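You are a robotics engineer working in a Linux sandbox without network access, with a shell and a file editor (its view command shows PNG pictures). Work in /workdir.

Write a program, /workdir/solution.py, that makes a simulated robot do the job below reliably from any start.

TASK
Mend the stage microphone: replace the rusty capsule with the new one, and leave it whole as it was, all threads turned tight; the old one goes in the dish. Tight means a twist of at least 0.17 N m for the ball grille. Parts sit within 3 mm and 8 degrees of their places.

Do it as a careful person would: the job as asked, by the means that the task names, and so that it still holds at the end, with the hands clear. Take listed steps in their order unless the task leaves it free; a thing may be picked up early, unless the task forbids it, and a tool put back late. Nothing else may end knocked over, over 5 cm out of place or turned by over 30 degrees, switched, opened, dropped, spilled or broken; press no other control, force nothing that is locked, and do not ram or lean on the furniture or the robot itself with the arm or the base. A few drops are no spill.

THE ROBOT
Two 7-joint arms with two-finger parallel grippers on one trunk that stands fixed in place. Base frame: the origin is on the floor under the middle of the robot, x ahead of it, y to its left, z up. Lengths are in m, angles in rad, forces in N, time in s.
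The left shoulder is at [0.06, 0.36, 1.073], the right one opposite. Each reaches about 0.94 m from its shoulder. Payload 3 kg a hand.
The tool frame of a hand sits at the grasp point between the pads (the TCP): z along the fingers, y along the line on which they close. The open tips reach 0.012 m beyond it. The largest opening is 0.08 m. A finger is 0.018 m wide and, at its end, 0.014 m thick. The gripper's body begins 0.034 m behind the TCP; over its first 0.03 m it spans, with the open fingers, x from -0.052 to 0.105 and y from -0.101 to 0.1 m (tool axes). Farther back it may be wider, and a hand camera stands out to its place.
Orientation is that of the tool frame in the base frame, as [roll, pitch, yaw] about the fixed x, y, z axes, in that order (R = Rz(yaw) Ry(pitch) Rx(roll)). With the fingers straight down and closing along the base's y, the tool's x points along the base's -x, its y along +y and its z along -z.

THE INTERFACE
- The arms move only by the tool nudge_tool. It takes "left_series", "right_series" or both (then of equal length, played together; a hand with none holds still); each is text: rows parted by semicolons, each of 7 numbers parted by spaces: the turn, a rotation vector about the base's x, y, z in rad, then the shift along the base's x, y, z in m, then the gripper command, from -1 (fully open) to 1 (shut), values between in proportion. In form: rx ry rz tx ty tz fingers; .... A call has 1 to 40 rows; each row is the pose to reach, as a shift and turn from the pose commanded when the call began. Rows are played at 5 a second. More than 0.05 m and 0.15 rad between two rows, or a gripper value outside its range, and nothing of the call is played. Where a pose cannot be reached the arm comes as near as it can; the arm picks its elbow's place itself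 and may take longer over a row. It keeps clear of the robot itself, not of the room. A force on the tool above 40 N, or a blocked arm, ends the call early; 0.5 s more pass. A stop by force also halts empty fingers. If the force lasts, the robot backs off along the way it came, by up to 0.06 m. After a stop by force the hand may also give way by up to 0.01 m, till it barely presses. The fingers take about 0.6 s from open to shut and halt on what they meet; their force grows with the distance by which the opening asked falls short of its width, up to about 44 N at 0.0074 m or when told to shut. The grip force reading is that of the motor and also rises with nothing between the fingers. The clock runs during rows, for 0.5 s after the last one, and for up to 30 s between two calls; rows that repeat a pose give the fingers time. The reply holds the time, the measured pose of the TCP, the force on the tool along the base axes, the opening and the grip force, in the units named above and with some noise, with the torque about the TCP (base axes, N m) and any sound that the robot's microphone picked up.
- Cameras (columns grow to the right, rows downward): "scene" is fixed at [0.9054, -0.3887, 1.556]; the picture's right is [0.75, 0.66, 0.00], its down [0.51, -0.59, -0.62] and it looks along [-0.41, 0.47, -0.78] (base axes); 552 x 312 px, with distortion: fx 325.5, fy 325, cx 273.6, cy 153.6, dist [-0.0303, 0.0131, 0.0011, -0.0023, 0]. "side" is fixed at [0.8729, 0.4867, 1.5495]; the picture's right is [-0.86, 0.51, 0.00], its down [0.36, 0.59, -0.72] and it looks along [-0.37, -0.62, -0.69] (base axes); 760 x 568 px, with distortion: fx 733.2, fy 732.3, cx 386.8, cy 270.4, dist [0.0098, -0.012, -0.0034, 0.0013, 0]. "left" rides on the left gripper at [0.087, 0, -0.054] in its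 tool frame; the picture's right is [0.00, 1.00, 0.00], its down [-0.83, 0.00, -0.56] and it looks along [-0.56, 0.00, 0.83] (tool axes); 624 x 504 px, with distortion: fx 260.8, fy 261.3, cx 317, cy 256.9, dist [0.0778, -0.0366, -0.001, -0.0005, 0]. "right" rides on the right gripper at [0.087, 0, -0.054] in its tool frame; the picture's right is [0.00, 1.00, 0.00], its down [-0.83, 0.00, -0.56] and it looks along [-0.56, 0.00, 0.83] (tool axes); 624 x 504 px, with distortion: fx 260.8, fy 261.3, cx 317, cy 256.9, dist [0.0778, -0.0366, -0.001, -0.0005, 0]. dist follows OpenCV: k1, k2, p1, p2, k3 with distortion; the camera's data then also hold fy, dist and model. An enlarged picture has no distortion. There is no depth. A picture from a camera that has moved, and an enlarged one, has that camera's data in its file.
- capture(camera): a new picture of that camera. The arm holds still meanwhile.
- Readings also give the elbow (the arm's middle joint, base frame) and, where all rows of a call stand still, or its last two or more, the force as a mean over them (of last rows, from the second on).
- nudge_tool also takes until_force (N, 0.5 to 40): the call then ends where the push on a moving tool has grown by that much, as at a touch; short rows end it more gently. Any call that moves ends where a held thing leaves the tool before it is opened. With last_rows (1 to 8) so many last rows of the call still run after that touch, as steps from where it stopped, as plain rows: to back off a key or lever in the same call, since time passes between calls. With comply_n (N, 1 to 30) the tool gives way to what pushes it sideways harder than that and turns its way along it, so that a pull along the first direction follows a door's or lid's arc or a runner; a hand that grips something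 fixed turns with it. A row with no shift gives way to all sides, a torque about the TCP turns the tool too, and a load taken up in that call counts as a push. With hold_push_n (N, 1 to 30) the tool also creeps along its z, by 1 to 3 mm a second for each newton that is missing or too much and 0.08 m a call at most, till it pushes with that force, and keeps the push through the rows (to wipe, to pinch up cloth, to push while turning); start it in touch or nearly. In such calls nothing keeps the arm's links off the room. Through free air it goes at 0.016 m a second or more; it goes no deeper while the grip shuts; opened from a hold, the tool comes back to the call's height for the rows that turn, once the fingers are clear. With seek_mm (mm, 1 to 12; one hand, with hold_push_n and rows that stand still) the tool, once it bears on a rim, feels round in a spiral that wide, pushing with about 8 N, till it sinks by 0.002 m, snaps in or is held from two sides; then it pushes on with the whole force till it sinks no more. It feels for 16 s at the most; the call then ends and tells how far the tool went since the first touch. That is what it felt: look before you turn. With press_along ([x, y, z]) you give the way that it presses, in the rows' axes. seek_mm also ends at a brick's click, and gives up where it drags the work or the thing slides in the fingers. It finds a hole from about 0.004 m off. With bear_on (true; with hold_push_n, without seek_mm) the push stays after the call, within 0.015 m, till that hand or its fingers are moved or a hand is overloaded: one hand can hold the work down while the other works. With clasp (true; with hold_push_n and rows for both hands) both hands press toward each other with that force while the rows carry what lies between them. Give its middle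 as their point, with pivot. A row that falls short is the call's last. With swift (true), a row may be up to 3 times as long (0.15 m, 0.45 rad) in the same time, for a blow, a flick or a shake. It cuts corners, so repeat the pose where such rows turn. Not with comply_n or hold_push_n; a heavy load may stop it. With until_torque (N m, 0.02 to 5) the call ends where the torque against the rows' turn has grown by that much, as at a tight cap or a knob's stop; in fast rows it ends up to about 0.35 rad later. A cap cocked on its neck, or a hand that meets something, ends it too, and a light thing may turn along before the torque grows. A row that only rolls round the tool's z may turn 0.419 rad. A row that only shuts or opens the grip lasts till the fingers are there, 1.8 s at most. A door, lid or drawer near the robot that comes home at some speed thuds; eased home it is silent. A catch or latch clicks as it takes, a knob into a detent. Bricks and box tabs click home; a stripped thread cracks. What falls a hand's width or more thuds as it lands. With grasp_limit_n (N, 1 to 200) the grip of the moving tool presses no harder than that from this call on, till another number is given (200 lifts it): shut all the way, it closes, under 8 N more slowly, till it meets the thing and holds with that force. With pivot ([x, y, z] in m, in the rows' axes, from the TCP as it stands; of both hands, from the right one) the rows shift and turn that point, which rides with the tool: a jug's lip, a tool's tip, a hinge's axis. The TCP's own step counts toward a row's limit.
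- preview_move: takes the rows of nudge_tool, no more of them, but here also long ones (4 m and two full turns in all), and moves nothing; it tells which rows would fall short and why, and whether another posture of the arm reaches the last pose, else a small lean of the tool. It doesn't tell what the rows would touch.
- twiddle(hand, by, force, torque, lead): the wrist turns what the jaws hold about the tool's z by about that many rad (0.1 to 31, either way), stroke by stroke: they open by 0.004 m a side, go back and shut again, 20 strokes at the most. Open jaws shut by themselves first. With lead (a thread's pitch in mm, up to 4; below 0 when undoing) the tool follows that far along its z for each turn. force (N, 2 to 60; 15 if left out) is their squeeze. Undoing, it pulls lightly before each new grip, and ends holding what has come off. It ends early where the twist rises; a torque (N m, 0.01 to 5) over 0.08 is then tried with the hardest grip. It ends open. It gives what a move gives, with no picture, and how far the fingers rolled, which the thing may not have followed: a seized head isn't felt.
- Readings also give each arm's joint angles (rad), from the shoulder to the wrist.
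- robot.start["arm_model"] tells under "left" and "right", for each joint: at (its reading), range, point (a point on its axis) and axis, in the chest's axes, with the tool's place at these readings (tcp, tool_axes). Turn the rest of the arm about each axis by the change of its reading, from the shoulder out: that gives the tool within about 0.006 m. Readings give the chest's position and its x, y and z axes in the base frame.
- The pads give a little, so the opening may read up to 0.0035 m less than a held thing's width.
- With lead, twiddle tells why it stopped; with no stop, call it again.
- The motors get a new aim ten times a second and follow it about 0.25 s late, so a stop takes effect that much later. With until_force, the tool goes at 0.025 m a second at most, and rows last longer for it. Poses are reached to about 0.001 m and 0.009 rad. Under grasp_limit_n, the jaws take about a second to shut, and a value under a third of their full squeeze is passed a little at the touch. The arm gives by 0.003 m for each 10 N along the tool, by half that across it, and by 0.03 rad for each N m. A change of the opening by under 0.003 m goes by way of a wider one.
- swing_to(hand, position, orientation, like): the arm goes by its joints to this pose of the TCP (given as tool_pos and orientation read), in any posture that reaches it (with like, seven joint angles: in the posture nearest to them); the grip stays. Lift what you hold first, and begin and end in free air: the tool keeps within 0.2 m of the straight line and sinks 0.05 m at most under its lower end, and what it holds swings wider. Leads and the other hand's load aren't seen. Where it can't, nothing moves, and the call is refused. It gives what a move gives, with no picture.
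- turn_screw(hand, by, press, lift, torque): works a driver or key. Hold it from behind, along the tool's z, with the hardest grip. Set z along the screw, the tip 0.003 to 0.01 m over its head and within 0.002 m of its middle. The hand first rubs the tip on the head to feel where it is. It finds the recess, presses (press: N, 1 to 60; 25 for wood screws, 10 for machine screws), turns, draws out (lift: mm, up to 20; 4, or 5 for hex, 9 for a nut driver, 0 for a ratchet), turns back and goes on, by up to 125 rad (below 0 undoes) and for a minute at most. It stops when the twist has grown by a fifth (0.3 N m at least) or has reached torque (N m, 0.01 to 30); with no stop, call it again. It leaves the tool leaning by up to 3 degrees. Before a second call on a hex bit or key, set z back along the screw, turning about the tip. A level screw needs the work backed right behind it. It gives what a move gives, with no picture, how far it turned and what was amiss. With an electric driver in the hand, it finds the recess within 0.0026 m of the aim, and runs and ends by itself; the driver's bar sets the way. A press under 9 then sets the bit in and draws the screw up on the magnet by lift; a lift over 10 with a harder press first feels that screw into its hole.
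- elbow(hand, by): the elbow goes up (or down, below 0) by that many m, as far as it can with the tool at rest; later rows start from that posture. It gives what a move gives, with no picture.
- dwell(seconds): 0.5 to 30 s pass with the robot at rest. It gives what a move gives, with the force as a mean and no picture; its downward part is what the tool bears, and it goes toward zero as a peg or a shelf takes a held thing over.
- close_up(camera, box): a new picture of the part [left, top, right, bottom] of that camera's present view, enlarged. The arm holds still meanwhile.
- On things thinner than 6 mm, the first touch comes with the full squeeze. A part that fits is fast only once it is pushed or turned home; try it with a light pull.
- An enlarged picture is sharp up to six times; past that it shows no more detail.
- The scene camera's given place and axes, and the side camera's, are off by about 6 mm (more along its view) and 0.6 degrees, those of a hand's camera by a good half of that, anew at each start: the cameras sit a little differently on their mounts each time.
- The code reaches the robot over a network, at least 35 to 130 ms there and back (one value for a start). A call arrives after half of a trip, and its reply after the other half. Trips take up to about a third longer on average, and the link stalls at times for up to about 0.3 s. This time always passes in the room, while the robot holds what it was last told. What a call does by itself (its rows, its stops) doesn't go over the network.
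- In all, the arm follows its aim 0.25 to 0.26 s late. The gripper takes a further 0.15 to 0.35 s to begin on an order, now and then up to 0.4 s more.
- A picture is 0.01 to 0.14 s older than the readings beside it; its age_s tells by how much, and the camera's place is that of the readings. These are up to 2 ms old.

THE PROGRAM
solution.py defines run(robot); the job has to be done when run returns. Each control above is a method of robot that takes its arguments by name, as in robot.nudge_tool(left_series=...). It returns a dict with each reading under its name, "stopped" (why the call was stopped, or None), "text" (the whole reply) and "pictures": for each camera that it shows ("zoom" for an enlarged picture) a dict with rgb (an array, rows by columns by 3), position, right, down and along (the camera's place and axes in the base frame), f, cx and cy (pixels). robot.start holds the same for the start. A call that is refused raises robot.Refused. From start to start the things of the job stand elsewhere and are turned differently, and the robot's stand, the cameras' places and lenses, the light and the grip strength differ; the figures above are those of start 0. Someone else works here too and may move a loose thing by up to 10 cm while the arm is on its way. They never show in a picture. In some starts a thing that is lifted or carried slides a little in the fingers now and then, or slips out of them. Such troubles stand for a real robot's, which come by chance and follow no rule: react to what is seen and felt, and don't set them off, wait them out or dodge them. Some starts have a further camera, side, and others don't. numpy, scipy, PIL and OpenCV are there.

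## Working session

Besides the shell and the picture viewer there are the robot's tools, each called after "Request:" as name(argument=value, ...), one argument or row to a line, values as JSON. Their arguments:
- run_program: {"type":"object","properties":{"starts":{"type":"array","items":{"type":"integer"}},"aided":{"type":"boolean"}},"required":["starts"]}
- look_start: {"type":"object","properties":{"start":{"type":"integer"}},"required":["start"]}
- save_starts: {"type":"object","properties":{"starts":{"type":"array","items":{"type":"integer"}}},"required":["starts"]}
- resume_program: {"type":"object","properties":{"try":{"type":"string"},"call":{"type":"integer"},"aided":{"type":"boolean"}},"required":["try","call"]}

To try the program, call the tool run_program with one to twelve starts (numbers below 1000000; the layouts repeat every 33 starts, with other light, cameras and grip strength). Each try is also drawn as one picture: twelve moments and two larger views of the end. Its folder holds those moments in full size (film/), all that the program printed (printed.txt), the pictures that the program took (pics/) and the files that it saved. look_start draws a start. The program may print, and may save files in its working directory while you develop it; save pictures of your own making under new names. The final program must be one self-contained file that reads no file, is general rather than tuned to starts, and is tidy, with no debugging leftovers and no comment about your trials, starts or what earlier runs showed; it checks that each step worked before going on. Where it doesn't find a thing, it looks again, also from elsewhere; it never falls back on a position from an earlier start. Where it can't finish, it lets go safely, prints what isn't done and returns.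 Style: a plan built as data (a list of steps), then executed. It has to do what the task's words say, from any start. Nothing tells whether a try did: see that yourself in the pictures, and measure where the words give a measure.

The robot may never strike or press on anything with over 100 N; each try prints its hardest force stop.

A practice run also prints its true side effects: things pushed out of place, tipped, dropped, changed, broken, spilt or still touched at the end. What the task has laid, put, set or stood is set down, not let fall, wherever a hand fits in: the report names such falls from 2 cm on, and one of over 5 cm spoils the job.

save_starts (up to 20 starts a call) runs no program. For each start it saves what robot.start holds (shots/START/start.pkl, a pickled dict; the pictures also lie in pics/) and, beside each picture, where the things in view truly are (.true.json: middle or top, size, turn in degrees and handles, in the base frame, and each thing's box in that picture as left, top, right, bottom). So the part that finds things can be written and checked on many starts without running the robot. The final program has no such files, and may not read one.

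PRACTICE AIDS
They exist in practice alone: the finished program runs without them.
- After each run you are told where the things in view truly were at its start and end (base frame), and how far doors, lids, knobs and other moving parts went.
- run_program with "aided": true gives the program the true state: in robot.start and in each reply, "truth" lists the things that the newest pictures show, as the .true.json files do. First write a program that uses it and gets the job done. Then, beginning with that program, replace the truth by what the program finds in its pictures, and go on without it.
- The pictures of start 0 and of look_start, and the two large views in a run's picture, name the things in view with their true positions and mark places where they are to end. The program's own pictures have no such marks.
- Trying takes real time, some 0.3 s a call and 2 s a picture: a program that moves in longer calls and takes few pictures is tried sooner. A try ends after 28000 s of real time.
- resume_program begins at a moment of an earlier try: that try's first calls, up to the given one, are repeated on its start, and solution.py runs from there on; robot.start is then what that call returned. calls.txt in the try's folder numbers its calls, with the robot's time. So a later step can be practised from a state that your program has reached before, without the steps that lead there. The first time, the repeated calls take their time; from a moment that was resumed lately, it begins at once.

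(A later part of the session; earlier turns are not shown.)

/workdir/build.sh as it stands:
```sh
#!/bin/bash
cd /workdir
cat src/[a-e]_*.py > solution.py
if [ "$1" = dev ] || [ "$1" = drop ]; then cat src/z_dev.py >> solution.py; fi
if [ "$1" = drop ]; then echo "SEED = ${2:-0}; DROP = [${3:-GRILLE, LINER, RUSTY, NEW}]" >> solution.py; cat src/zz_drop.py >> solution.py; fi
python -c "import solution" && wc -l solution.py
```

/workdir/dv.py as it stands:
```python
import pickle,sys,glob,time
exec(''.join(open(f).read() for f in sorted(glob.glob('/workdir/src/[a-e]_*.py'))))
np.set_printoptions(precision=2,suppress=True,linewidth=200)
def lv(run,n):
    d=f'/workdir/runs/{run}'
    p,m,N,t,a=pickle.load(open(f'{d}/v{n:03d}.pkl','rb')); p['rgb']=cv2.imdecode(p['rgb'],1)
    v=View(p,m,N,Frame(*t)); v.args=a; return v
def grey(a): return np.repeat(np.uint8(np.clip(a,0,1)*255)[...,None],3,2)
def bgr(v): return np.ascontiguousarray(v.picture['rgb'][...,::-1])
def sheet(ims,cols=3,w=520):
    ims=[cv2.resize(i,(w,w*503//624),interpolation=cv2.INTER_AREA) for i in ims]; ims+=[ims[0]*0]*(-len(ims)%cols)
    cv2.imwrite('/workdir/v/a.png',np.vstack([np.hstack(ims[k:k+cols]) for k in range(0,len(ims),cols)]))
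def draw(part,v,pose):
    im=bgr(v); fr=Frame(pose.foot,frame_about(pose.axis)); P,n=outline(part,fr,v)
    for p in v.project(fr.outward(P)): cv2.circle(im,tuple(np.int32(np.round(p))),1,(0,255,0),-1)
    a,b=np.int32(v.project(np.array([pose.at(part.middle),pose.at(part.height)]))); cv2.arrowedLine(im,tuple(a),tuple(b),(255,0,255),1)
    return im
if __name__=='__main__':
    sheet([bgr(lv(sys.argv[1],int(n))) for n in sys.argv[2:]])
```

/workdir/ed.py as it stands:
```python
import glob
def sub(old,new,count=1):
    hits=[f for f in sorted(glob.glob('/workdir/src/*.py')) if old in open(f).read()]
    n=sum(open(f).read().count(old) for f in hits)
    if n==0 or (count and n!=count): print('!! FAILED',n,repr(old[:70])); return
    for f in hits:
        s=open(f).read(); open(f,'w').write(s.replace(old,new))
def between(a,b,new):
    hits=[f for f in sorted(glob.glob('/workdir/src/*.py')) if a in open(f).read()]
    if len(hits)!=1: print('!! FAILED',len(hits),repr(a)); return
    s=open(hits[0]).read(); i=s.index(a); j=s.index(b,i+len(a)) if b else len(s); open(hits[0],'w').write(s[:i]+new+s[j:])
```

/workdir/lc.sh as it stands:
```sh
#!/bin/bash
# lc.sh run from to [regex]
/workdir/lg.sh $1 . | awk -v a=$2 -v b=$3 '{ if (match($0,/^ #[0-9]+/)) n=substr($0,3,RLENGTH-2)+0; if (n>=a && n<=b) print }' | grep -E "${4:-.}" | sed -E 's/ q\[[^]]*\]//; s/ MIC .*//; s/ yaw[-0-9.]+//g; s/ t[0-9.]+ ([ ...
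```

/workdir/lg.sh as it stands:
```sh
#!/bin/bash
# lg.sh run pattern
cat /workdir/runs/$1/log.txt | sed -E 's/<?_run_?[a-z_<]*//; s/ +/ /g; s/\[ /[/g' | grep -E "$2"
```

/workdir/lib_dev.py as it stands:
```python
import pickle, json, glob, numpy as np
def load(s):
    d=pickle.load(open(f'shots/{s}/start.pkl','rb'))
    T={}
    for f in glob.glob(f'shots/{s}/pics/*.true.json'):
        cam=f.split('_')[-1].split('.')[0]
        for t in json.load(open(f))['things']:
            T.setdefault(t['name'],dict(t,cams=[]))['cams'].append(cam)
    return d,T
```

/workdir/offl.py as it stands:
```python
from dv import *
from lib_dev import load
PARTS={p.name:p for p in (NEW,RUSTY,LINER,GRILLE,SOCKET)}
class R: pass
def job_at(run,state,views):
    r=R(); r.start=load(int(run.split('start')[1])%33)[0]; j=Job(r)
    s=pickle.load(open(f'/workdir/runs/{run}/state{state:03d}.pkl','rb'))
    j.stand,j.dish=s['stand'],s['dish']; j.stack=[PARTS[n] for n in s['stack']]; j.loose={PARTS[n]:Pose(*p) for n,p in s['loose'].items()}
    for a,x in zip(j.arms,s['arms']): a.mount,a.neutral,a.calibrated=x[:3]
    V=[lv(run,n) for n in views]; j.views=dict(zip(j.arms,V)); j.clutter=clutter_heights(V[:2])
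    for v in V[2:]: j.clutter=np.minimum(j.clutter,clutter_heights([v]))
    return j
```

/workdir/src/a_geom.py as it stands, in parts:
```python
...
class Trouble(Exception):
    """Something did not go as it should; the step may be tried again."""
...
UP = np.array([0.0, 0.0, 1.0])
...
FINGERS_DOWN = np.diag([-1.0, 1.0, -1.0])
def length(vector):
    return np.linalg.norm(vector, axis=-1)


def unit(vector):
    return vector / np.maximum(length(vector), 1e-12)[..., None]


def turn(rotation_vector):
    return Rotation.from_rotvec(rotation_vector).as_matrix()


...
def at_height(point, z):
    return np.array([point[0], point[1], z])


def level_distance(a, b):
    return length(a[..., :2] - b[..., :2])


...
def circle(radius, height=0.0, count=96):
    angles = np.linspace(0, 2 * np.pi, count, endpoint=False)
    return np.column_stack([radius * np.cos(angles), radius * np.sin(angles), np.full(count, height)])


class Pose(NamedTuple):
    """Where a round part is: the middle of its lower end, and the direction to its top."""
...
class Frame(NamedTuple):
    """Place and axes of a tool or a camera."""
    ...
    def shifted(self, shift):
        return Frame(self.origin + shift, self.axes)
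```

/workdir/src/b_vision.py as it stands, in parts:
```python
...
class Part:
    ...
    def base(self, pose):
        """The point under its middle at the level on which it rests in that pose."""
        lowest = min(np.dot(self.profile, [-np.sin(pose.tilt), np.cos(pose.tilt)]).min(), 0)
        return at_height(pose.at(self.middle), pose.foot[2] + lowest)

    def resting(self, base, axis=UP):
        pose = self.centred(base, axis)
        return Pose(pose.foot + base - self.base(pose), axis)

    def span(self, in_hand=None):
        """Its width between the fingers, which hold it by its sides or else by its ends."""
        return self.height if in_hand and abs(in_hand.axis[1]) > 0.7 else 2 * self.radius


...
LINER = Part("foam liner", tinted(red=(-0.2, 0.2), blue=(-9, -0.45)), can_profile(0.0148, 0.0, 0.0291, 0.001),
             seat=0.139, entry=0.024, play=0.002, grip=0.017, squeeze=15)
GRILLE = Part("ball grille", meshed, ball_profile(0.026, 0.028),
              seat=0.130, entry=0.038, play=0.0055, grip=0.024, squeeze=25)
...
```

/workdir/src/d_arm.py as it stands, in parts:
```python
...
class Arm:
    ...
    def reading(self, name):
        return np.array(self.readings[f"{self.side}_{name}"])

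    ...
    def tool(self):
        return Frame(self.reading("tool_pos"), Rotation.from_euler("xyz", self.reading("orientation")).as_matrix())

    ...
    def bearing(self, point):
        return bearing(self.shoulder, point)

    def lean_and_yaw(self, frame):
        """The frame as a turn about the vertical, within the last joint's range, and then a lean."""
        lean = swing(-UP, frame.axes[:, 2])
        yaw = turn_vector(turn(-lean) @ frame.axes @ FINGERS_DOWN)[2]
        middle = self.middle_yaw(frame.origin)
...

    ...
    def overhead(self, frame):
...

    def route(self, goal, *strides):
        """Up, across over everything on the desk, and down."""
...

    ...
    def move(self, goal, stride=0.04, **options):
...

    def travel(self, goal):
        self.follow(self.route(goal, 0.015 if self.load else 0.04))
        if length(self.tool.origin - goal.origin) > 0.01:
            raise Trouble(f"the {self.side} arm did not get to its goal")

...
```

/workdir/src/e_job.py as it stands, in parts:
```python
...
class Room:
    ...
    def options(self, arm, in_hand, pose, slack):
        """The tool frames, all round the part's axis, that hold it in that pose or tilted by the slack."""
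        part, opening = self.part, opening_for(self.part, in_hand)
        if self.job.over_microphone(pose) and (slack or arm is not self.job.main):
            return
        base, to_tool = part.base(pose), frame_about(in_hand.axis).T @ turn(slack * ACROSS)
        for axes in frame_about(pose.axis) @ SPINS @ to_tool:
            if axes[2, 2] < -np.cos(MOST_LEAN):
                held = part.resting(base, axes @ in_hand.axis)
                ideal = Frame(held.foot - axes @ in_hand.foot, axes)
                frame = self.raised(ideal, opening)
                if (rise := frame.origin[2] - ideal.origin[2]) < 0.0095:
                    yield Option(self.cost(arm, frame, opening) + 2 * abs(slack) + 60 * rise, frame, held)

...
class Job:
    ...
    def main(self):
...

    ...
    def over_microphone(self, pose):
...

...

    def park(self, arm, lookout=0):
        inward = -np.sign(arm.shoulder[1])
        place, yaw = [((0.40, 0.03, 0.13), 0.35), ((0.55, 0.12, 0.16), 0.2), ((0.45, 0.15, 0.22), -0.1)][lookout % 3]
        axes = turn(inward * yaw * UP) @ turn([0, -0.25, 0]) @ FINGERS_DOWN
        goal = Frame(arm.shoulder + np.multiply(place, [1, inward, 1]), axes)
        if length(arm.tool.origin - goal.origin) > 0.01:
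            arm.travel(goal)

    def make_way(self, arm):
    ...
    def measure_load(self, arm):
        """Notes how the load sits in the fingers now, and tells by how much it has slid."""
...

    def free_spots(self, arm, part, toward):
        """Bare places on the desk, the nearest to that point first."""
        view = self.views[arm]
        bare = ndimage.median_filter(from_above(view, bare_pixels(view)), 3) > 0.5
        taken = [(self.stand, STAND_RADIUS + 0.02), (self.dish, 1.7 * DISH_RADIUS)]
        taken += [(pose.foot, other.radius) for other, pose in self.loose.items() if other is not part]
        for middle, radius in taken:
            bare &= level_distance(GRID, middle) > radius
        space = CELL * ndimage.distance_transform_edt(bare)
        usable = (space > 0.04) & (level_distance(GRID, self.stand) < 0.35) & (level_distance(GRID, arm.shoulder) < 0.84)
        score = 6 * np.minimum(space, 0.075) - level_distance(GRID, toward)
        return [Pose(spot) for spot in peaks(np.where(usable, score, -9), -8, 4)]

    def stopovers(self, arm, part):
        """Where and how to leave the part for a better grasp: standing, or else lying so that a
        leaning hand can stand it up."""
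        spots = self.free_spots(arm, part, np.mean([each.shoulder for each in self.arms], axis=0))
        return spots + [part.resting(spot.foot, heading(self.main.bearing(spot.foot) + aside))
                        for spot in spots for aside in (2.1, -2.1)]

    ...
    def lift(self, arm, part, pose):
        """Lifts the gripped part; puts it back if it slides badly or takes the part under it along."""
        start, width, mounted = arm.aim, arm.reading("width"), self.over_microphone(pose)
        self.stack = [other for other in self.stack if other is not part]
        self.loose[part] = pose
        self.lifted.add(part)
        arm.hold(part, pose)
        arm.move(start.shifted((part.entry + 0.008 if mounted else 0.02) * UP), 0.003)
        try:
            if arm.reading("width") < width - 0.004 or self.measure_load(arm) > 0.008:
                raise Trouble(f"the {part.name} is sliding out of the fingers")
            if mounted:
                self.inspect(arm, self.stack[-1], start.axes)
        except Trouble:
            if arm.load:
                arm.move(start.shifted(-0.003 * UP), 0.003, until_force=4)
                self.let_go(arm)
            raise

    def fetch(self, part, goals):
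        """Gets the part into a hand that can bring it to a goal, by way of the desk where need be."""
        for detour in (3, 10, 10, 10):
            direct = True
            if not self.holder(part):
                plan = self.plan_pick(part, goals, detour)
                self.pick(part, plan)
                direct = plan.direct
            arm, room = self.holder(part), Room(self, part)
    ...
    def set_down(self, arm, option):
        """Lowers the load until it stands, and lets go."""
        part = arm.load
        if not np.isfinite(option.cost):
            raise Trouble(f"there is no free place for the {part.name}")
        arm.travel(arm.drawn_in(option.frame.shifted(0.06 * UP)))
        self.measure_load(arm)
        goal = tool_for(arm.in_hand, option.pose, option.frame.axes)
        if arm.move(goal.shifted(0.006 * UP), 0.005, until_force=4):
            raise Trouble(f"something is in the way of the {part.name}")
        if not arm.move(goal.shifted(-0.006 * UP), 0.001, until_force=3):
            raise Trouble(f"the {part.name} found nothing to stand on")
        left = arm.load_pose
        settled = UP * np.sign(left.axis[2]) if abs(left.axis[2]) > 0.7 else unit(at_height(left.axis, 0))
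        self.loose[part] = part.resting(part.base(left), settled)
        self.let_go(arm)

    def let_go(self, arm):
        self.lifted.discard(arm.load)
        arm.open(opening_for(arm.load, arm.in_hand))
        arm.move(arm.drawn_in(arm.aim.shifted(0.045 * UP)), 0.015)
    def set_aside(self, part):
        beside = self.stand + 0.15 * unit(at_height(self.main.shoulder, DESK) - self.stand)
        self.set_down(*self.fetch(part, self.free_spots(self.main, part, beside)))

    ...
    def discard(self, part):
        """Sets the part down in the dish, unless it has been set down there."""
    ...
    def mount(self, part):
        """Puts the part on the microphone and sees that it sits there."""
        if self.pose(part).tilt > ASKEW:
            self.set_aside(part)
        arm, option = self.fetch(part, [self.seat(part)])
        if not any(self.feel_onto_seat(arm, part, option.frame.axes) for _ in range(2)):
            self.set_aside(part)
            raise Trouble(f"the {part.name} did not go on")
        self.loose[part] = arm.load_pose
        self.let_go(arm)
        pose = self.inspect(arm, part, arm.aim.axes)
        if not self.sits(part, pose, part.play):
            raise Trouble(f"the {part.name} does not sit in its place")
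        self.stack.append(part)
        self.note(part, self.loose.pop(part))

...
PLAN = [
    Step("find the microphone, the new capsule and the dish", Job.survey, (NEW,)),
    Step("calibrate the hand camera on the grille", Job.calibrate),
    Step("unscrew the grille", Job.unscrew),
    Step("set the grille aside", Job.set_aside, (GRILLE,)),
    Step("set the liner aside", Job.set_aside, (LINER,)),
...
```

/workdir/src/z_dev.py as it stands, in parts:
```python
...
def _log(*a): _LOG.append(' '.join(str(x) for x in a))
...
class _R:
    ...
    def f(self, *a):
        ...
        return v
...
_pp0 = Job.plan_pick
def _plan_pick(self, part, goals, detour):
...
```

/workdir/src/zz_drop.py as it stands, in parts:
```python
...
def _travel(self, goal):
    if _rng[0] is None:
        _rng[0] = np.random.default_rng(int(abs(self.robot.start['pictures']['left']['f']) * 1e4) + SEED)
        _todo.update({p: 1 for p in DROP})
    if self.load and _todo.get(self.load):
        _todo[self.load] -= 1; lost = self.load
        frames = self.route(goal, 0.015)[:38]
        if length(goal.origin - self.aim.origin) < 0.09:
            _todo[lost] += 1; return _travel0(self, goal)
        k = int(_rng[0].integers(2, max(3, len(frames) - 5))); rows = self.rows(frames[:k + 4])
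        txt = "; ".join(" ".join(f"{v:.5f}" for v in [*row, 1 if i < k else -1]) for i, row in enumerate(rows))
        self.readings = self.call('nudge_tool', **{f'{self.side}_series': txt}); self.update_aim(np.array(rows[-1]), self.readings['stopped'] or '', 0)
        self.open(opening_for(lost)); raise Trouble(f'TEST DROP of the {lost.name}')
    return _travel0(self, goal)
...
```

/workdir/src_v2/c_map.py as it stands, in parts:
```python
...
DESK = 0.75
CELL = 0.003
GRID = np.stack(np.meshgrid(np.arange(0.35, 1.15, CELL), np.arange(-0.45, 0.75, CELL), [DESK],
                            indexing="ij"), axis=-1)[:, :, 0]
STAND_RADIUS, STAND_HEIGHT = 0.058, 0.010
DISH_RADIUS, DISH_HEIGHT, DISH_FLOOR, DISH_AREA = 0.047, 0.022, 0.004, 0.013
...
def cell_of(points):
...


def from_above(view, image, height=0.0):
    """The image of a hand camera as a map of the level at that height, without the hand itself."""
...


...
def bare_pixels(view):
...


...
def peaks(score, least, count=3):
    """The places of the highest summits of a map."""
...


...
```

Request:
run_program(
  starts=[17],
  aided=true,
)

```text
start 17: the program ran to its end; ended at 113 s after 63 calls; force stops 0; side effects: none; picture: runs/025_start17/film.png
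truly, at the start (base frame, m): stage microphone handle middle [0.786, 0.258, 0.82], turned -129.0 degrees; new capsule middle [0.744, 0.139, 0.766], turned -153.0 degrees; ball grille middle [0.786, 0.258, 0.907], turned -129.0 degrees; scrap top [0.771, -0.025, 0.754], turned 148.0 degrees; dish middle [0.771, -0.025, 0.761], turned 148.0 degrees
truly, at the end (base frame, m): stage microphone handle middle [0.786, 0.258, 0.82], turned -130.0 degrees; new capsule middle [0.744, 0.139, 0.766], turned -153.0 degrees; ball grille middle [0.786, 0.258, 0.91], turned -52.0 degrees; scrap top [0.771, -0.025, 0.754], turned 148.0 degrees; charger switch middle [0.957, 0.336, 0.78], turned to -12.0 degrees (shut -12.0, open 12.0); battery middle [0.95, 0.2, 0.757], turned -104.0 degrees; battery middle [0.96, 0.233, 0.757], turned -82.0 degrees; marker middle [0.908, 0.399, 0.757], turned -86.0 degrees; battery charger middle [0.992, 0.31, 0.765], turned -90.0 degrees; battery middle [1.001, 0.151, 0.757], turned -66.0 degrees; tin lid middle [0.95, 0.06, 0.778], turned -90.0 degrees; pick tin middle [0.95, 0.06, 0.765], turned -90.0 degrees; drive middle [0.968, 0.49, 0.808], turned -90.0 degrees; battery middle [1.054, 0.192, 0.757], turned -28.0 degrees; dish middle [0.771, -0.025, 0.761], turned 148.0 degrees; drive middle [1.01, 0.49, 0.808], turned -90.0 degrees
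truly, parts that move: charger switch turns from -12 (shut) to 12 (open) degrees: -12 at the start, -12 to -12 on the way, -12 at the end; second spring contact slides from 0 (shut) to 4 (open) mm: -0 at the start, -0 to -0 on the way, -0 at the end; first spring contact slides from 0 (shut) to 4 (open) mm: -0 at the start, -0 to -0 on the way, -0 at the end
#63 an, yaw = r[0].lean_and_yaw(r[2])
                                                                             ^^^^^^^^^^^^^^^^^
AttributeError: 'numpy.float64' object has no attribute 'lean_and_yaw'
```

```bash
cd /workdir && cat > e_.py <<'E'
from ed import *
between('def _plan_pick(','Job.plan_pick = _plan_pick','''def _plan_pick(self, part, goals, detour):
    t = _tm.process_time(); r = _pp0(self, part, goals, detour); f = r.here.frame; lean, yaw = r.arm.lean_and_yaw(f)
    _log('  PLAN', part.name, r.arm.side, 'in_hand', r.in_hand.axis, 'lean%.0f' % np.degrees(length(lean)), 'camz%.2f' % f.axes[2, 0], 'yaw%.0f' % np.degrees(yaw), 'direct', r.direct, 'cost%.1f %.1f' % (r.here.cost, r.cost), 'cpu%.1f' % (_tm.process_time() - t)); return r
''')
E
python e_.py; ./build.sh drop 0 "LINER, RUSTY, NEW"
```

```text
1432 solution.py
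```

Request:
run_program(
  starts=[17],
  aided=true,
)

```text
start 17: the program ran to its end; ended at 517 s after 322 calls; force stops 0; side effects: sm foam on the floor; picture: runs/026_start17/film.png
truly, at the start (base frame, m): stage microphone handle middle [0.786, 0.258, 0.82], turned -129.0 degrees; new capsule middle [0.744, 0.139, 0.766], turned -153.0 degrees; ball grille middle [0.786, 0.258, 0.907], turned -129.0 degrees; scrap top [0.771, -0.025, 0.754], turned 148.0 degrees; dish middle [0.771, -0.025, 0.761], turned 148.0 degrees
truly, at the end (base frame, m): stage microphone handle middle [0.786, 0.258, 0.82], turned -129.0 degrees; new capsule middle [0.744, 0.139, 0.766], turned -153.0 degrees; foam liner middle [0.461, 0.112, 0.015], turned 174.0 degrees; ball grille middle [0.704, 0.388, 0.777], turned -40.0 degrees; rusty capsule middle [0.785, 0.258, 0.897], turned -130.0 degrees; scrap top [0.771, -0.025, 0.754], turned 148.0 degrees
truly, parts that move: charger switch turns from -12 (shut) to 12 (open) degrees: -12 at the start, -12 to -12 on the way, -12 at the end; second spring contact slides from 0 (shut) to 4 (open) mm: -0 at the start, -0 to -0 on the way, -0 at the end; first spring contact slides from 0 (shut) to 4 (open) mm: -0 at the start, -0 to -0 on the way, -0 at the end; copy button slides from 0 (shut) to 2 (open) mm: -0 at the start, -0 to -0 on the way, -0 at the end; top drawer unit drawer slides from 0 (shut) to 405 (open) mm: 0 at the start, 0 to 0 on the way, 0 at the end
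#73 While trying to set the grille aside: the ball grille has slipped out of the fingers.
#123 While trying to set the liner aside: TEST DROP of the foam liner.
#157 While trying to set the liner aside: something is in the way of the foam liner.
#167 While trying to set the liner aside: something is in the way of the foam liner.
#169 While trying to set the liner aside: the foam liner has slipped out of the fingers.
#214 While trying to set the liner aside: not found: foam liner.
#267 While trying to set the liner aside: not found: foam liner.
#319 While trying to set the liner aside: not found: foam liner.
#322 Not done: set the liner aside; put the rusty capsule in the dish; plug the new capsule in; put the liner back; put the grille back; screw the grille tight; see that the rusty capsule is still in the dish; draw the hands back.
```

```bash
cd /workdir && ./lc.sh 026_start17 66 169 'PLAN|MEASURE [^s]|>>|EXAM|shut|move<|PRINT|open<play' | cut -c1-200
```

```text
 MEASURE inspect<pick<fetch<set_aside ball grille [785.22 257.54 910.25] z883.3 tilt0.5 TRUE [786. 258. 910.] z0.883 tilt0
 #68 l move<pick<fetch<set_aside n16 p[785.2 258.1 906.5] err[-0.02 0.55 -0.75] F[-0.4 0.2 0.9] Mz-0.01 w0.0676 {'until_force': 4}
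 #69 l shut<pick<fetch<set_aside n1 p[785.5 258.2 906.7] err[0.28 0.52 -0.36] F[1.2 -0.3 -0.4] Mz0.01 w0.051 {'grasp_limit_n': 25}
 #70 l move<lift<pick<fetch<set_aside n18 p[784.9 257.7 953.1] err[-0.32 0.02 0.04] F[0.4 -0.6 -0.6] Mz0.05 w0.051 [785. 258. 956.] z0.93 tilt0
 MEASURE measure_load<lift<pick<fetch<set_aside ball grille [784.52 257.11 956.32] z929.3 tilt0.8 TRUE [785. 258. 956.] z0.93 tilt0
 >> nudge_tool stopped in row 7 (left hand): the held thing left the tool; the commanded pose is now the measured one
 #73 l open<play<travel<_travel<inspect<lift<pick<f n1 p[784.7 257.9 988.4] err[0.1 0.1 0.1] F[-0.3 -0.2 -0.3] Mz-0.03 w0.0678
PRINT While trying to set the grille aside: the ball grille has slipped out of the fingers.
 #89 l move<examine<_examine<search<survey n17 p[760.9 254.7 1028.3] err[0.21 -0.03 0.44] F[0.9 0.1 -0.7] Mz0.0 w0.0678
 #92 l move<examine<_examine<search<survey n17 p[761.9 254.8 1028.2] err[1.21 0.07 0.34] F[-0.1 1.1 -0.4] Mz0.0 w0.0678
 EXAMINE ball grille views 31 36 [762.91 254.94 936.2 ] [-0.6 -0.05 0.8 ] tilt37 TRUE [763. 256. 936.] z0.894 tilt37
 PLAN ball grille left in_hand [-0. 0. -1.] lean37 camz-0.58 direct True cost0.6 0.6 cpu0.7
 MEASURE inspect<pick<fetch<set_aside ball grille [762.64 255.08 936.31] z914.9 tilt37.6 TRUE [763. 256. 936.] z0.894 tilt37
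 #99 l move<pick<fetch<set_aside n16 p[764.8 255.9 934.6] err[0.38 0.67 0.7 ] F[-0.3 -0.9 -0.4] Mz0.03 w0.0678 {'until_force': 4}
 #100 l shut<pick<fetch<set_aside n1 p[764.8 255.9 934.6] err[0.28 0.5 0.52] F[0.7 0.5 0.7] Mz0.03 w0.0512 {'grasp_limit_n': 25}
 #101 l move<lift<pick<fetch<set_aside n18 p[764.7 255.7 980.9] err[0.18 0.3 0.82] F[-0.8 0.3 -0.5] Mz-0.01 w0.0512 [763. 256. 982.] z0.94 tilt37
 MEASURE measure_load<lift<pick<fetch<set_aside ball grille [763.05 254.87 982.15] z960.8 tilt37.8 TRUE [763. 256. 982.] z0.94 tilt37
 MEASURE inspect<lift<pick<fetch<set_aside foam liner [784.63 257.43 916.47] z902.1 tilt8.4 TRUE [784. 258. 917.] z0.899 tilt9
 MEASURE measure_load<set_down<set_aside ball grille [703.39 386.54 837.89] z810.9 tilt0.5 TRUE [703. 387. 838.] z0.811 tilt1
 #108 l move<set_down<set_aside n13 p[704.2 388.2 780.9] err[-0.1 0.26 -0.3 ] F[-0.3 -0.3 -0.7] Mz-0.01 w0.0511 {'until_force': 4} [704. 388. 783.] z0.756 tilt1
 >> nudge_tool stopped in row 8 (left hand): the force on the tool changed by as much as was asked; the commanded pose now lies on the row's line, as far along as the tool got
 #109 l move<set_down<set_aside n14 p[704.6 388.1 774.9] err[0.3 0.16 5.7 ] F[0.1 0.3 0.2] Mz0.04 w0.0511 {'until_force': 3} [704. 388. 777.] z0.75 tilt1
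 #111 l move<let_go<set_down<set_aside n6 p[705. 388.2 820.3] err[0.71 0.23 0.4 ] F[0.2 -0.8 -0.2] Mz-0.03 w0.0673
 PLAN foam liner left in_hand [-0. 0. -1.] lean0 camz0.00 direct True cost2.7 2.7 cpu0.3
 MEASURE inspect<pick<fetch<set_aside foam liner [784.17 257.21 916.16] z901.8 tilt8.8 TRUE [784. 258. 917.] z0.899 tilt9
 #116 l move<pick<fetch<set_aside n12 p[783.5 256.8 918.5] err[-0.67 -0.41 -0.11] F[0. -0.7 0.8] Mz0.02 w0.0404 {'until_force': 4}
 #117 l shut<pick<fetch<set_aside n1 p[783.6 256.9 918.6] err[-0.4 -0.2 0.02] F[0.2 -0.2 0.2] Mz-0.01 w0.0296 {'grasp_limit_n': 15}
 #118 l move<lift<pick<fetch<set_aside n13 p[784.1 256.7 950.4] err[0.1 -0.4 -0.18] F[0.6 0. -0.2] Mz-0.02 w0.0296 [784. 258. 950.] z0.935 tilt1
 MEASURE measure_load<lift<pick<fetch<set_aside foam liner [783.84 257.29 949.89] z935.3 tilt1.6 TRUE [784. 258. 950.] z0.935 tilt1
 MEASURE inspect<lift<pick<fetch<set_aside rusty capsule [784.87 256.99 896.08] z879.8 tilt0.7 TRUE [785. 258. 897.] z0.88 tilt0
 >> nudge_tool heard: thud
PRINT While trying to set the liner aside: TEST DROP of the foam liner.
 #139 l move<examine<_examine<search<survey n17 p[806.7 427.3 853.6] err[-0.37 -0.08 -0.04] F[0.5 0.4 -0.6] Mz0.0 w0.0406
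 #142 l move<examine<_examine<search<survey n17 p[806.8 427.2 854.7] err[-0.27 -0.18 1.06] F[0.1 -0.6 -0.4] Mz-0.01 w0.0406
 EXAMINE foam liner views 54 59 [805.43 427.64 764.68] [0.01 -0. -1. ] tilt180 TRUE [806. 428. 764.] z0.75 tilt180
 PLAN foam liner left in_hand [0.5 0. 0.87] lean30 camz-0.50 direct False cost1.0 6.3 cpu0.4
 MEASURE inspect<pick<fetch<set_aside foam liner [805.38 427.26 764.29] z778.8 tilt179.7 TRUE [806. 428. 764.] z0.75 tilt180
 #149 l move<pick<fetch<set_aside n14 p[805.6 428.7 772.2] err[0.24 1.44 0.28] F[0.2 -0.7 -0.5] Mz0.0 w0.0406 {'until_force': 4}
 #150 l shut<pick<fetch<set_aside n1 p[805.6 428.8 772.1] err[0.18 1.18 0.11] F[-0.1 0.2 0.3] Mz0.01 w0.0295 {'grasp_limit_n': 15}
 #151 l move<lift<pick<fetch<set_aside n9 p[805.2 428.6 791.3] err[-0.22 0.98 -0.69] F[-0.1 -0.3 0. ] Mz0.03 w0.0295 [805. 428. 784.] z0.77 tilt180
 MEASURE measure_load<lift<pick<fetch<set_aside foam liner [804.9 426.76 783.59] z798.1 tilt179.8 TRUE [805. 428. 784.] z0.77 tilt180
 MEASURE measure_load<set_down<fetch<set_aside foam liner [685.47 86.33 828.87] z832.5 tilt104.4 TRUE [686. 87. 829.] z0.809 tilt105
 >> nudge_tool stopped in row 11 (left hand): the force on the tool changed by as much as was asked; the commanded pose now lies on the row's line, as far along as the tool got
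 #157 l move<set_down<fetch<set_aside n14 p[687.1 80.9 789. ] err[-0.14 0.23 12.77] F[-0.3 0.3 -0.2] Mz0.01 w0.0209 {'until_force': 4} [688. 79. 765.] z0.749 tilt89
PRINT While trying to set the liner aside: something is in the way of the foam liner.
 MEASURE measure_load<set_down<fetch<set_aside foam liner None TRUE [687. 78. 806.] z0.79 tilt89
 >> nudge_tool stopped in row 10 (left hand): the force on the tool changed by as much as was asked; the commanded pose now lies on the row's line, as far along as the tool got
 #167 l move<set_down<fetch<set_aside n13 p[687. 80.5 789.2] err[-0.23 -0.17 12.97] F[-0.1 -0.1 0.1] Mz0.04 w0.0206 {'until_force': 4} [687. 78. 765.] z0.749 tilt89
PRINT While trying to set the liner aside: something is in the way of the foam liner.
 >> nudge_tool heard: thud | stopped in row 20 (left hand): the held thing left the tool; the commanded pose is now the measured one
 >> nudge_tool heard: thud
 #169 l open<play<travel<_travel<park<survey n1 p[637.6 134.7 1039.5] err[0.4 0.3 -0.3] F[0. -0.4 -0.3] Mz-0.04 w0.0398
PRINT While trying to set the liner aside: the foam liner has slipped out of the fingers.
```

```bash
cd /workdir && cat > e_.py <<'E'
from ed import *
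sub('0.015 if self.load else 0.04','0.025 if self.load else 0.04')
sub('self.route(goal, 0.015)[:38]','self.route(goal, 0.025)[:38]')
sub('+ 60 * rise,','+ (180 * rise) ** 2,')
sub('''    def park(self, arm, lookout=0):
''','''    def park(self, arm, lookout=0):
        """Brings the hand to where it overlooks the desk; with a load it stays over the desk."""
''')
sub('''        if length(arm.tool.origin - goal.origin) > 0.01:
            arm.travel(goal)
''','''        if arm.load:
            axes = turn((arm.bearing(arm.aim.origin) + inward * (0, 1.8, -1.8)[lookout]) * UP) @ FINGERS_DOWN
            arm.travel(arm.overhead(Frame(arm.aim.origin, axes)))
        elif length(arm.tool.origin - goal.origin) > 0.01:
            arm.travel(goal)
''')
sub('[lookout % 3]','[lookout]')
between('''    def free_spots(self''','''    def stopovers''','''    def free_spots(self, arm, part):
        """Bare places on the desk that are handy for the main arm, the nearest to the part first."""
        seen_bare = np.max([from_above(view, bare_pixels(view)) for view in self.views.values()], axis=0)
        bare = ndimage.median_filter(seen_bare, 3) > 0.5
        taken = [(self.stand, STAND_RADIUS + 0.02), (self.dish, 1.7 * DISH_RADIUS)]
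        taken += [(pose.foot, other.radius) for other, pose in self.loose.items() if other is not part]
        for middle, radius in taken:
            bare &= level_distance(GRID, middle) > radius
        space = CELL * ndimage.distance_transform_edt(bare)
        usable = (space > 0.04) & (level_distance(GRID, self.stand) < 0.35) & (level_distance(GRID, arm.shoulder) < 0.84)
        score = (6 * np.minimum(space, 0.075) - level_distance(GRID, self.pose(part).foot)
                 - 2 * np.maximum(level_distance(GRID, self.main.shoulder), 0.66))
        return [Pose(spot) for spot in peaks(np.where(usable, score, -9), -8, 4)]

''')
sub('''self.free_spots(arm, part, np.mean([each.shoulder for each in self.arms], axis=0))''','self.free_spots(arm, part)')
sub('''        beside = self.stand + 0.15 * unit(at_height(self.main.shoulder, DESK) - self.stand)
        self.set_down(*self.fetch(part, self.free_spots(self.main, part, beside)))''','''        self.set_down(*self.fetch(part, self.free_spots(self.main, part)))''')
sub('''        if arm.move(goal.shifted(0.006 * UP), 0.005, until_force=4):
            raise Trouble(f"something is in the way of the {part.name}")
''','''        if arm.move(goal.shifted(0.006 * UP), 0.005, until_force=4):
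            if not self.has_slid(arm, 0.004):
                raise Trouble(f"something is in the way of the {part.name}")
            self.let_go(arm, sure=False)
            raise Trouble(f"the {part.name} slid in the fingers as it was set down")
''')
sub('''        left = arm.load_pose
        settled = UP * np.sign(left.axis[2]) if abs(left.axis[2]) > 0.7 else unit(at_height(left.axis, 0))
        self.loose[part] = part.resting(part.base(left), settled)
        self.let_go(arm)

    def let_go(self, arm):
        self.lifted.discard(arm.load)
''','''        self.let_go(arm)
        left = self.loose[part]
        settled = UP * np.sign(left.axis[2]) if abs(left.axis[2]) > 0.7 else unit(at_height(left.axis, 0))
        self.loose[part] = part.resting(part.base(left), settled)

    def let_go(self, arm, sure=True):
        """Opens and lifts the hand. Unless it is `sure` how the load rests, that counts as fallen."""
        self.loose[arm.load] = arm.load_pose
        if sure:
            self.lifted.discard(arm.load)
''')
sub('''        self.loose[part] = arm.load_pose
        self.let_go(arm)
        pose = self.inspect''','''        self.let_go(arm)
        pose = self.inspect''')
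sub('''start, width, mounted = arm.aim, arm.reading("width"), self.over_microphone(pose)''','start, mounted = arm.aim, self.over_microphone(pose)')
sub('''if arm.reading("width") < width - 0.004 or self.measure_load(arm) > 0.008:''','if self.has_slid(arm, 0.008):')
sub('''    def free_spots(self''','''    def has_slid(self, arm, limit):
        return arm.reading("width") < arm.load.span(arm.in_hand) - 0.005 or self.measure_load(arm) > limit

    def free_spots(self''')
E
python e_.py; cat > t_c.py <<'E'
from offl import *
ims=[]
for s in (15,16,17,18,19,20,21,22,23,24,25,26):
    run=f'022_start{s}'; st=sorted(int(f[-7:-4]) for f in glob.glob(f'runs/{run}/state*'))[2]
    j=job_at(run,st,[1,2]); v=j.views[j.arms[0]]
    im=np.uint8(from_above(v,bgr(v))).copy(); im2=np.uint8(from_above(j.views[j.arms[1]],bgr(j.views[j.arms[1]]))); im[im.sum(2)==0]=im2[im.sum(2)==0]
    im=np.uint8(255*(im/255.)**.6)
    b=np.max([from_above(view, bare_pixels(view)) for view in j.views.values()], axis=0)>.5; im[b,1]+=25
    for p,c in ((GRILLE,(255,255,255)),(LINER,(0,255,255))):
        sp=j.free_spots(j.main,p)
        for k,q in enumerate(sp): cv2.circle(im,tuple(int(x) for x in cell_of(q.foot)[::-1]),8 if k==0 else 3,c,1)
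        j.stack.remove(p); j.loose[p]=sp[0]
    ims.append(im[::-1,::-1])
cv2.imwrite('v/a.png',np.vstack([np.hstack(ims[k:k+4]) for k in range(0,12,4)]))
E
python t_c.py
```

```text
(no output)
```

View /workdir/v/a.png

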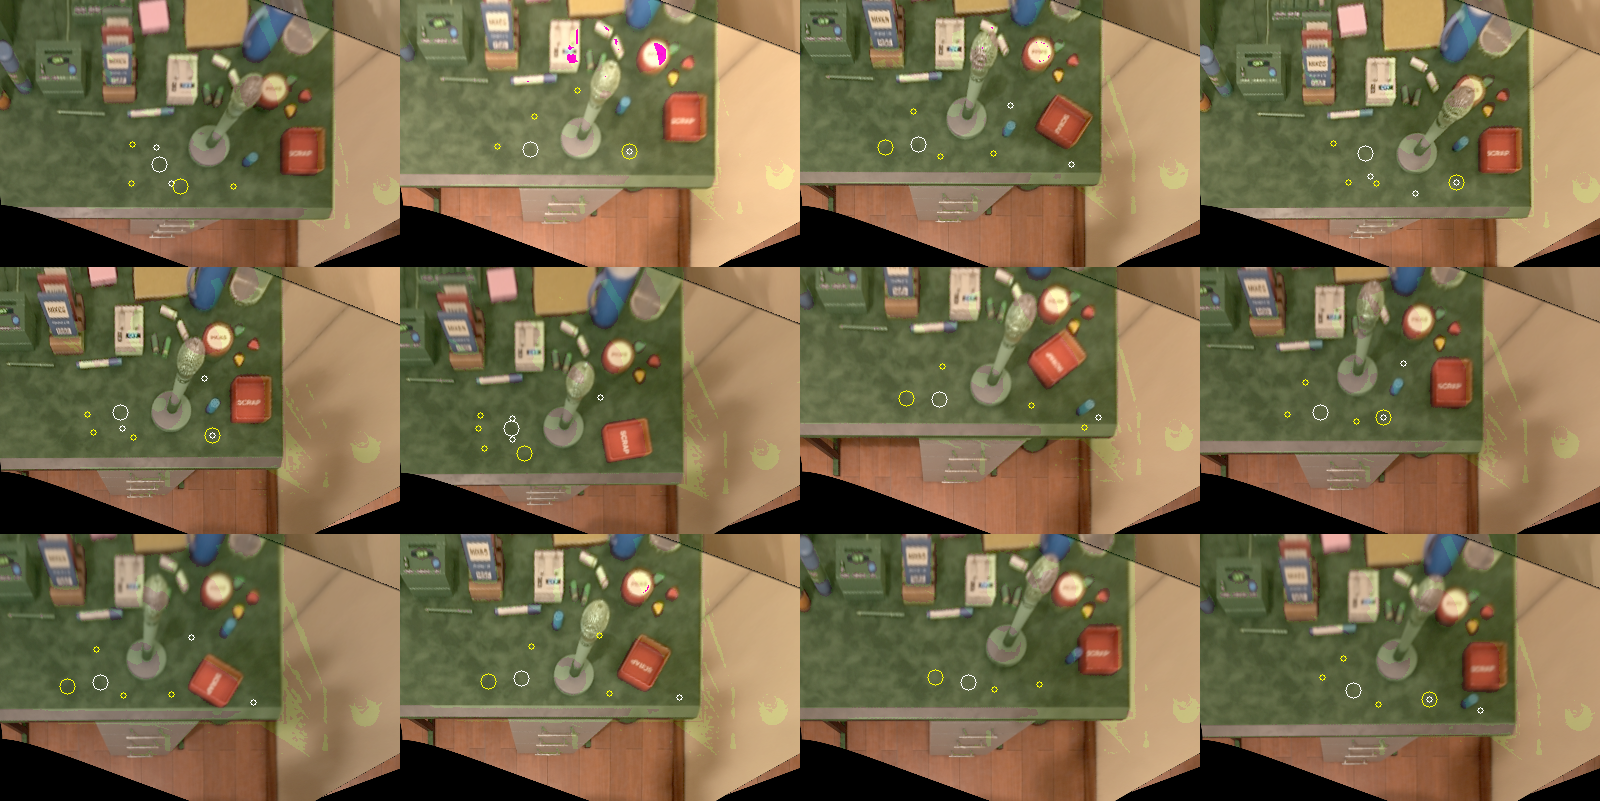

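```bash
cd /workdir && cat > e_.py <<'E'
from ed import *
sub('''        seen_bare = np.max([from_above(view, bare_pixels(view)) for view in self.views.values()], axis=0)
        bare = ndimage.median_filter(seen_bare, 3) > 0.5
''','''        view = self.views[arm]
        bare = ndimage.median_filter(from_above(view, bare_pixels(view)), 3) > 0.5
''')
sub('''"""Bare places on the desk that are handy for the main arm, the nearest to the part first."""''','''"""Bare places on the desk, best of all near the part, handy for the main arm and not near the edge."""''')
sub('''                 - 2 * np.maximum(level_distance(GRID, self.main.shoulder), 0.66))''','''                 - 2 * np.maximum(level_distance(GRID, self.main.shoulder), 0.66)
                 + np.minimum(GRID[..., 0], self.stand[0]))''')
E
python e_.py; ./build.sh drop 1 "LINER, RUSTY, NEW"
```

```text
1445 solution.py
```

Request:
run_program(
  starts=[15,16,20,21,23,24],
  aided=true,
)

```text
start 15: the program ran to its end; ended at 575 s after 319 calls; force stops 0; side effects: none; picture: runs/027_start15/film.png
truly, at the start (base frame, m): stage microphone handle middle [0.708, 0.126, 0.82], turned -108.0 degrees; new capsule middle [0.661, 0.015, 0.766], turned 162.0 degrees; ball grille middle [0.708, 0.126, 0.907], turned -108.0 degrees; scrap top [0.69, -0.145, 0.754], turned -90.0 degrees; dish middle [0.69, -0.145, 0.761], turned -90.0 degrees; tin lid middle [0.85, -0.04, 0.778], turned -90.0 degrees; guitar pick middle [0.819, -0.119, 0.751], turned -90.0 degrees
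truly, at the end (base frame, m): stage microphone handle middle [0.708, 0.126, 0.82], turned -107.0 degrees; new capsule middle [0.707, 0.126, 0.897], turned 63.0 degrees; ball grille middle [0.708, 0.126, 0.907], turned -5.0 degrees; rusty capsule middle [0.692, -0.147, 0.77], turned 26.0 degrees; scrap top [0.69, -0.145, 0.754], turned -90.0 degrees
truly, parts that move: charger switch turns from -12 (shut) to 12 (open) degrees: -12 at the start, -12 to -12 on the way, -12 at the end; second spring contact slides from 0 (shut) to 4 (open) mm: -0 at the start, -0 to -0 on the way, -0 at the end; first spring contact slides from 0 (shut) to 4 (open) mm: -0 at the start, -0 to -0 on the way, -0 at the end; copy button slides from 0 (shut) to 2 (open) mm: -0 at the start, -0 to -0 on the way, -0 at the end; top drawer unit drawer slides from 0 (shut) to 405 (open) mm: 0 at the start, 0 to 0 on the way, 0 at the end; dock switch turns from -12 (shut) to 12 (open) degrees: -12 at the start, -12 to -12 on the way, -12 at the end
#89 While trying to set the liner aside: TEST DROP of the foam liner.
#136 While trying to put the rusty capsule in the dish: TEST DROP of the rusty capsule.
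#182 While trying to plug the new capsule in: TEST DROP of the new capsule.
#313 The ball grille was tightened with 0.57 N m.
#319 The microphone is mended, and the rusty capsule is in the dish.

start 16: the program ran to its end; ended at 625 s after 356 calls; force stops 0; side effects: none; picture: runs/027_start16/film.png
truly, at the start (base frame, m): stage microphone handle middle [0.734, 0.209, 0.82], turned -113.0 degrees; new capsule middle [0.818, 0.092, 0.766], turned 129.0 degrees; ball grille middle [0.734, 0.209, 0.907], turned -113.0 degrees; scrap top [0.79, -0.095, 0.754], turned -90.0 degrees
truly, at the end (base frame, m): stage microphone handle middle [0.733, 0.209, 0.82], turned -114.0 degrees; new capsule middle [0.732, 0.208, 0.897], turned 142.0 degrees; ball grille middle [0.733, 0.209, 0.907], turned -15.0 degrees; rusty capsule middle [0.787, -0.094, 0.766], turned 110.0 degrees; scrap top [0.79, -0.095, 0.754], turned -90.0 degrees
truly, parts that move: charger switch turns from -12 (shut) to 12 (open) degrees: -12 at the start, -12 to -12 on the way, -12 at the end; second spring contact slides from 0 (shut) to 4 (open) mm: -0 at the start, -0 to -0 on the way, -0 at the end; first spring contact slides from 0 (shut) to 4 (open) mm: -0 at the start, -0 to -0 on the way, -0 at the end; copy button slides from 0 (shut) to 2 (open) mm: -0 at the start, -0 to -0 on the way, -0 at the end; dock switch turns from -12 (shut) to 12 (open) degrees: -12 at the start, -12 to -12 on the way, -12 at the end; top drawer unit drawer slides from 0 (shut) to 405 (open) mm: 0 at the start, 0 to 0 on the way, 0 at the end
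#90 While trying to set the liner aside: TEST DROP of the foam liner.
#137 While trying to put the rusty capsule in the dish: TEST DROP of the rusty capsule.
#200 While trying to plug the new capsule in: the new capsule is not where it was.
#213 While trying to plug the new capsule in: TEST DROP of the new capsule.
#334 The ball grille was tightened with 0.35 N m.
#356 The microphone is mended, and the rusty capsule is in the dish.

start 20: the program ran to its end; ended at 935 s after 598 calls; force stops 0; side effects: sm rusty on the floor; sm rusty was dropped, not set down; picture: runs/027_start20/film.png
truly, at the start (base frame, m): stage microphone handle middle [0.663, 0.261, 0.82], turned -73.0 degrees; new capsule middle [0.811, 0.203, 0.766], turned -8.0 degrees; ball grille middle [0.663, 0.261, 0.907], turned -73.0 degrees; scrap top [0.62, 0.079, 0.754], turned -171.0 degrees; dish middle [0.62, 0.079, 0.761], turned -171.0 degrees
truly, at the end (base frame, m): stage microphone handle middle [0.662, 0.261, 0.82], turned -74.0 degrees; new capsule middle [0.811, 0.203, 0.766], turned -8.0 degrees; foam liner middle [0.665, 0.591, 0.764], turned -14.0 degrees; ball grille middle [0.664, 0.411, 0.777], turned 121.0 degrees; scrap top [0.62, 0.079, 0.754], turned -171.0 degrees
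truly, parts that move: charger switch turns from -12 (shut) to 12 (open) degrees: -12 at the start, -12 to -12 on the way, -12 at the end; second spring contact slides from 0 (shut) to 4 (open) mm: -0 at the start, -0 to -0 on the way, -0 at the end; first spring contact slides from 0 (shut) to 4 (open) mm: -0 at the start, -0 to -0 on the way, -0 at the end; top drawer unit drawer slides from 0 (shut) to 405 (open) mm: 0 at the start, 0 to 0 on the way, 0 at the end; copy button slides from 0 (shut) to 2 (open) mm: -0 at the start, -0 to -0 on the way, -0 at the end; dock switch turns from -12 (shut) to 12 (open) degrees: -12 at the start, -12 to -12 on the way, -12 at the end
#91 While trying to set the liner aside: TEST DROP of the foam liner.
#136 While trying to put the rusty capsule in the dish: the rusty capsule has slipped out of the fingers.
#193 While trying to put the rusty capsule in the dish: not found: rusty capsule.
#270 While trying to put the rusty capsule in the dish: not found: rusty capsule.
#356 While trying to put the rusty capsule in the dish: not found: rusty capsule.
#434 While trying to put the rusty capsule in the dish: not found: rusty capsule.
#505 While trying to put the rusty capsule in the dish: not found: rusty capsule.
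#594 While trying to put the rusty capsule in the dish: not found: rusty capsule.
#598 Not done: put the rusty capsule in the dish; plug the new capsule in; put the liner back; put the grille back; screw the grille tight; see that the rusty capsule is still in the dish; draw the hands back.

start 21: the program ran to its end; ended at 610 s after 334 calls; force stops 0; side effects: none; picture: runs/027_start21/film.png
truly, at the start (base frame, m): stage microphone handle middle [0.789, 0.182, 0.82], turned -143.0 degrees; new capsule middle [0.714, -0.083, 0.766], turned -107.0 degrees; ball grille middle [0.789, 0.182, 0.907], turned -143.0 degrees; scrap top [0.861, -0.008, 0.754], turned 37.0 degrees; dish middle [0.861, -0.008, 0.761], turned 37.0 degrees
truly, at the end (base frame, m): stage microphone handle middle [0.789, 0.179, 0.82], turned -141.0 degrees; new capsule middle [0.788, 0.179, 0.897], turned 91.0 degrees; ball grille middle [0.789, 0.179, 0.907], turned -57.0 degrees; rusty capsule middle [0.848, 0.0, 0.77], turned 134.0 degrees; scrap top [0.861, -0.008, 0.754], turned 37.0 degrees
truly, parts that move: charger switch turns from -12 (shut) to 12 (open) degrees: -12 at the start, -12 to -12 on the way, -12 at the end; second spring contact slides from 0 (shut) to 4 (open) mm: -0 at the start, -0 to -0 on the way, -0 at the end; first spring contact slides from 0 (shut) to 4 (open) mm: -0 at the start, -0 to -0 on the way, -0 at the end; copy button slides from 0 (shut) to 2 (open) mm: -0 at the start, -0 to -0 on the way, -0 at the end; top drawer unit drawer slides from 0 (shut) to 405 (open) mm: 0 at the start, 0 to 0 on the way, 0 at the end; dock switch turns from -12 (shut) to 12 (open) degrees: -12 at the start, -12 to -12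 on the way, -12 at the end
#90 While trying to set the liner aside: TEST DROP of the foam liner.
#136 While trying to put the rusty capsule in the dish: TEST DROP of the rusty capsule.
#184 While trying to plug the new capsule in: TEST DROP of the new capsule.
#330 The ball grille was tightened with 0.63 N m.
#334 The microphone is mended, and the rusty capsule is in the dish.

start 23: the program ran to its end; ended at 522 s after 316 calls; force stops 0; side effects: none; picture: runs/027_start23/film.png
truly, at the start (base frame, m): stage microphone handle middle [0.771, 0.31, 0.82], turned -138.0 degrees; new capsule middle [0.851, 0.074, 0.766], turned 84.0 degrees; ball grille middle [0.771, 0.31, 0.907], turned -138.0 degrees; scrap top [0.7, 0.109, 0.754], turned 149.0 degrees
truly, at the end (base frame, m): stage microphone handle middle [0.771, 0.307, 0.82], turned -134.0 degrees; new capsule middle [0.851, 0.074, 0.766], turned 84.0 degrees; foam liner middle [0.759, 0.655, 0.764], turned -25.0 degrees; ball grille middle [0.713, 0.451, 0.777], turned 36.0 degrees; rusty capsule middle [0.868, 0.16, 0.762], turned -42.0 degrees; scrap top [0.7, 0.109, 0.754], turned 149.0 degrees
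truly, parts that move: charger switch turns from -12 (shut) to 12 (open) degrees: -12 at the start, -12 to -12 on the way, -12 at the end; second spring contact slides from 0 (shut) to 4 (open) mm: -0 at the start, -0 to -0 on the way, -0 at the end; first spring contact slides from 0 (shut) to 4 (open) mm: -0 at the start, -0 to -0 on the way, -0 at the end; copy button slides from 0 (shut) to 2 (open) mm: -0 at the start, -0 to -0 on the way, -0 at the end; dock switch turns from -12 (shut) to 12 (open) degrees: -12 at the start, -12 to -12 on the way, -12 at the end
#92 While trying to set the liner aside: TEST DROP of the foam liner.
#139 While trying to put the rusty capsule in the dish: TEST DROP of the rusty capsule.
#167 While trying to put the rusty capsule in the dish: the fingers did not close on the rusty capsule.
#196 While trying to put the rusty capsule in the dish: the fingers did not close on the rusty capsule.
#225 While trying to put the rusty capsule in the dish: the fingers did not close on the rusty capsule.
#254 While trying to put the rusty capsule in the dish: the fingers did not close on the rusty capsule.
#283 While trying to put the rusty capsule in the dish: the fingers did not close on the rusty capsule.
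#312 While trying to put the rusty capsule in the dish: the fingers did not close on the rusty capsule.
#316 Not done: put the rusty capsule in the dish; plug the new capsule in; put the liner back; put the grille back; screw the grille tight; see that the rusty capsule is still in the dish; draw the hands back.

start 24: the program ran to its end; ended at 722 s after 412 calls; force stops 0; side effects: none; picture: runs/027_start24/film.png
truly, at the start (base frame, m): stage microphone handle middle [0.715, 0.233, 0.82], turned -120.0 degrees; new capsule middle [0.862, 0.283, 0.766], turned 111.0 degrees; ball grille middle [0.715, 0.233, 0.907], turned -120.0 degrees; scrap top [0.746, 0.031, 0.754], turned 61.0 degrees
truly, at the end (base frame, m): stage microphone handle middle [0.715, 0.234, 0.82], turned -119.0 degrees; new capsule middle [0.715, 0.234, 0.897], turned -172.0 degrees; ball grille middle [0.715, 0.234, 0.907], turned -30.0 degrees; rusty capsule middle [0.748, 0.029, 0.766], turned 65.0 degrees; scrap top [0.75, 0.029, 0.754], turned 62.0 degrees
truly, parts that move: charger switch turns from -12 (shut) to 12 (open) degrees: -12 at the start, -12 to -12 on the way, -12 at the end; second spring contact slides from 0 (shut) to 4 (open) mm: -0 at the start, -0 to -0 on the way, -0 at the end; first spring contact slides from 0 (shut) to 4 (open) mm: -0 at the start, -0 to -0 on the way, -0 at the end; top drawer unit drawer slides from 0 (shut) to 405 (open) mm: 0 at the start, 0 to 0 on the way, 0 at the end; dock switch turns from -12 (shut) to 12 (open) degrees: -12 at the start, -12 to -12 on the way, -12 at the end; copy button slides from 0 (shut) to 2 (open) mm: -0 at the start, -0 to -0 on the way, -0 at the end
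#88 While trying to set the liner aside: TEST DROP of the foam liner.
#134 While trying to put the rusty capsule in the dish: TEST DROP of the rusty capsule.
#182 While trying to plug the new capsule in: TEST DROP of the new capsule.
#208 While trying to plug the new capsule in: the hand met something on its way to the new capsule.
#234 While trying to plug the new capsule in: the left arm was stopped in row 14 (left hand): the arm was blocked (forearm on something outside); the commanded pose is now the measured one.
#293 While trying to plug the new capsule in: the fingers did not close on the new capsule.
#390 The ball grille was tightened with 0.34 N m.
#412 The microphone is mended, and the rusty capsule is in the dish.
```

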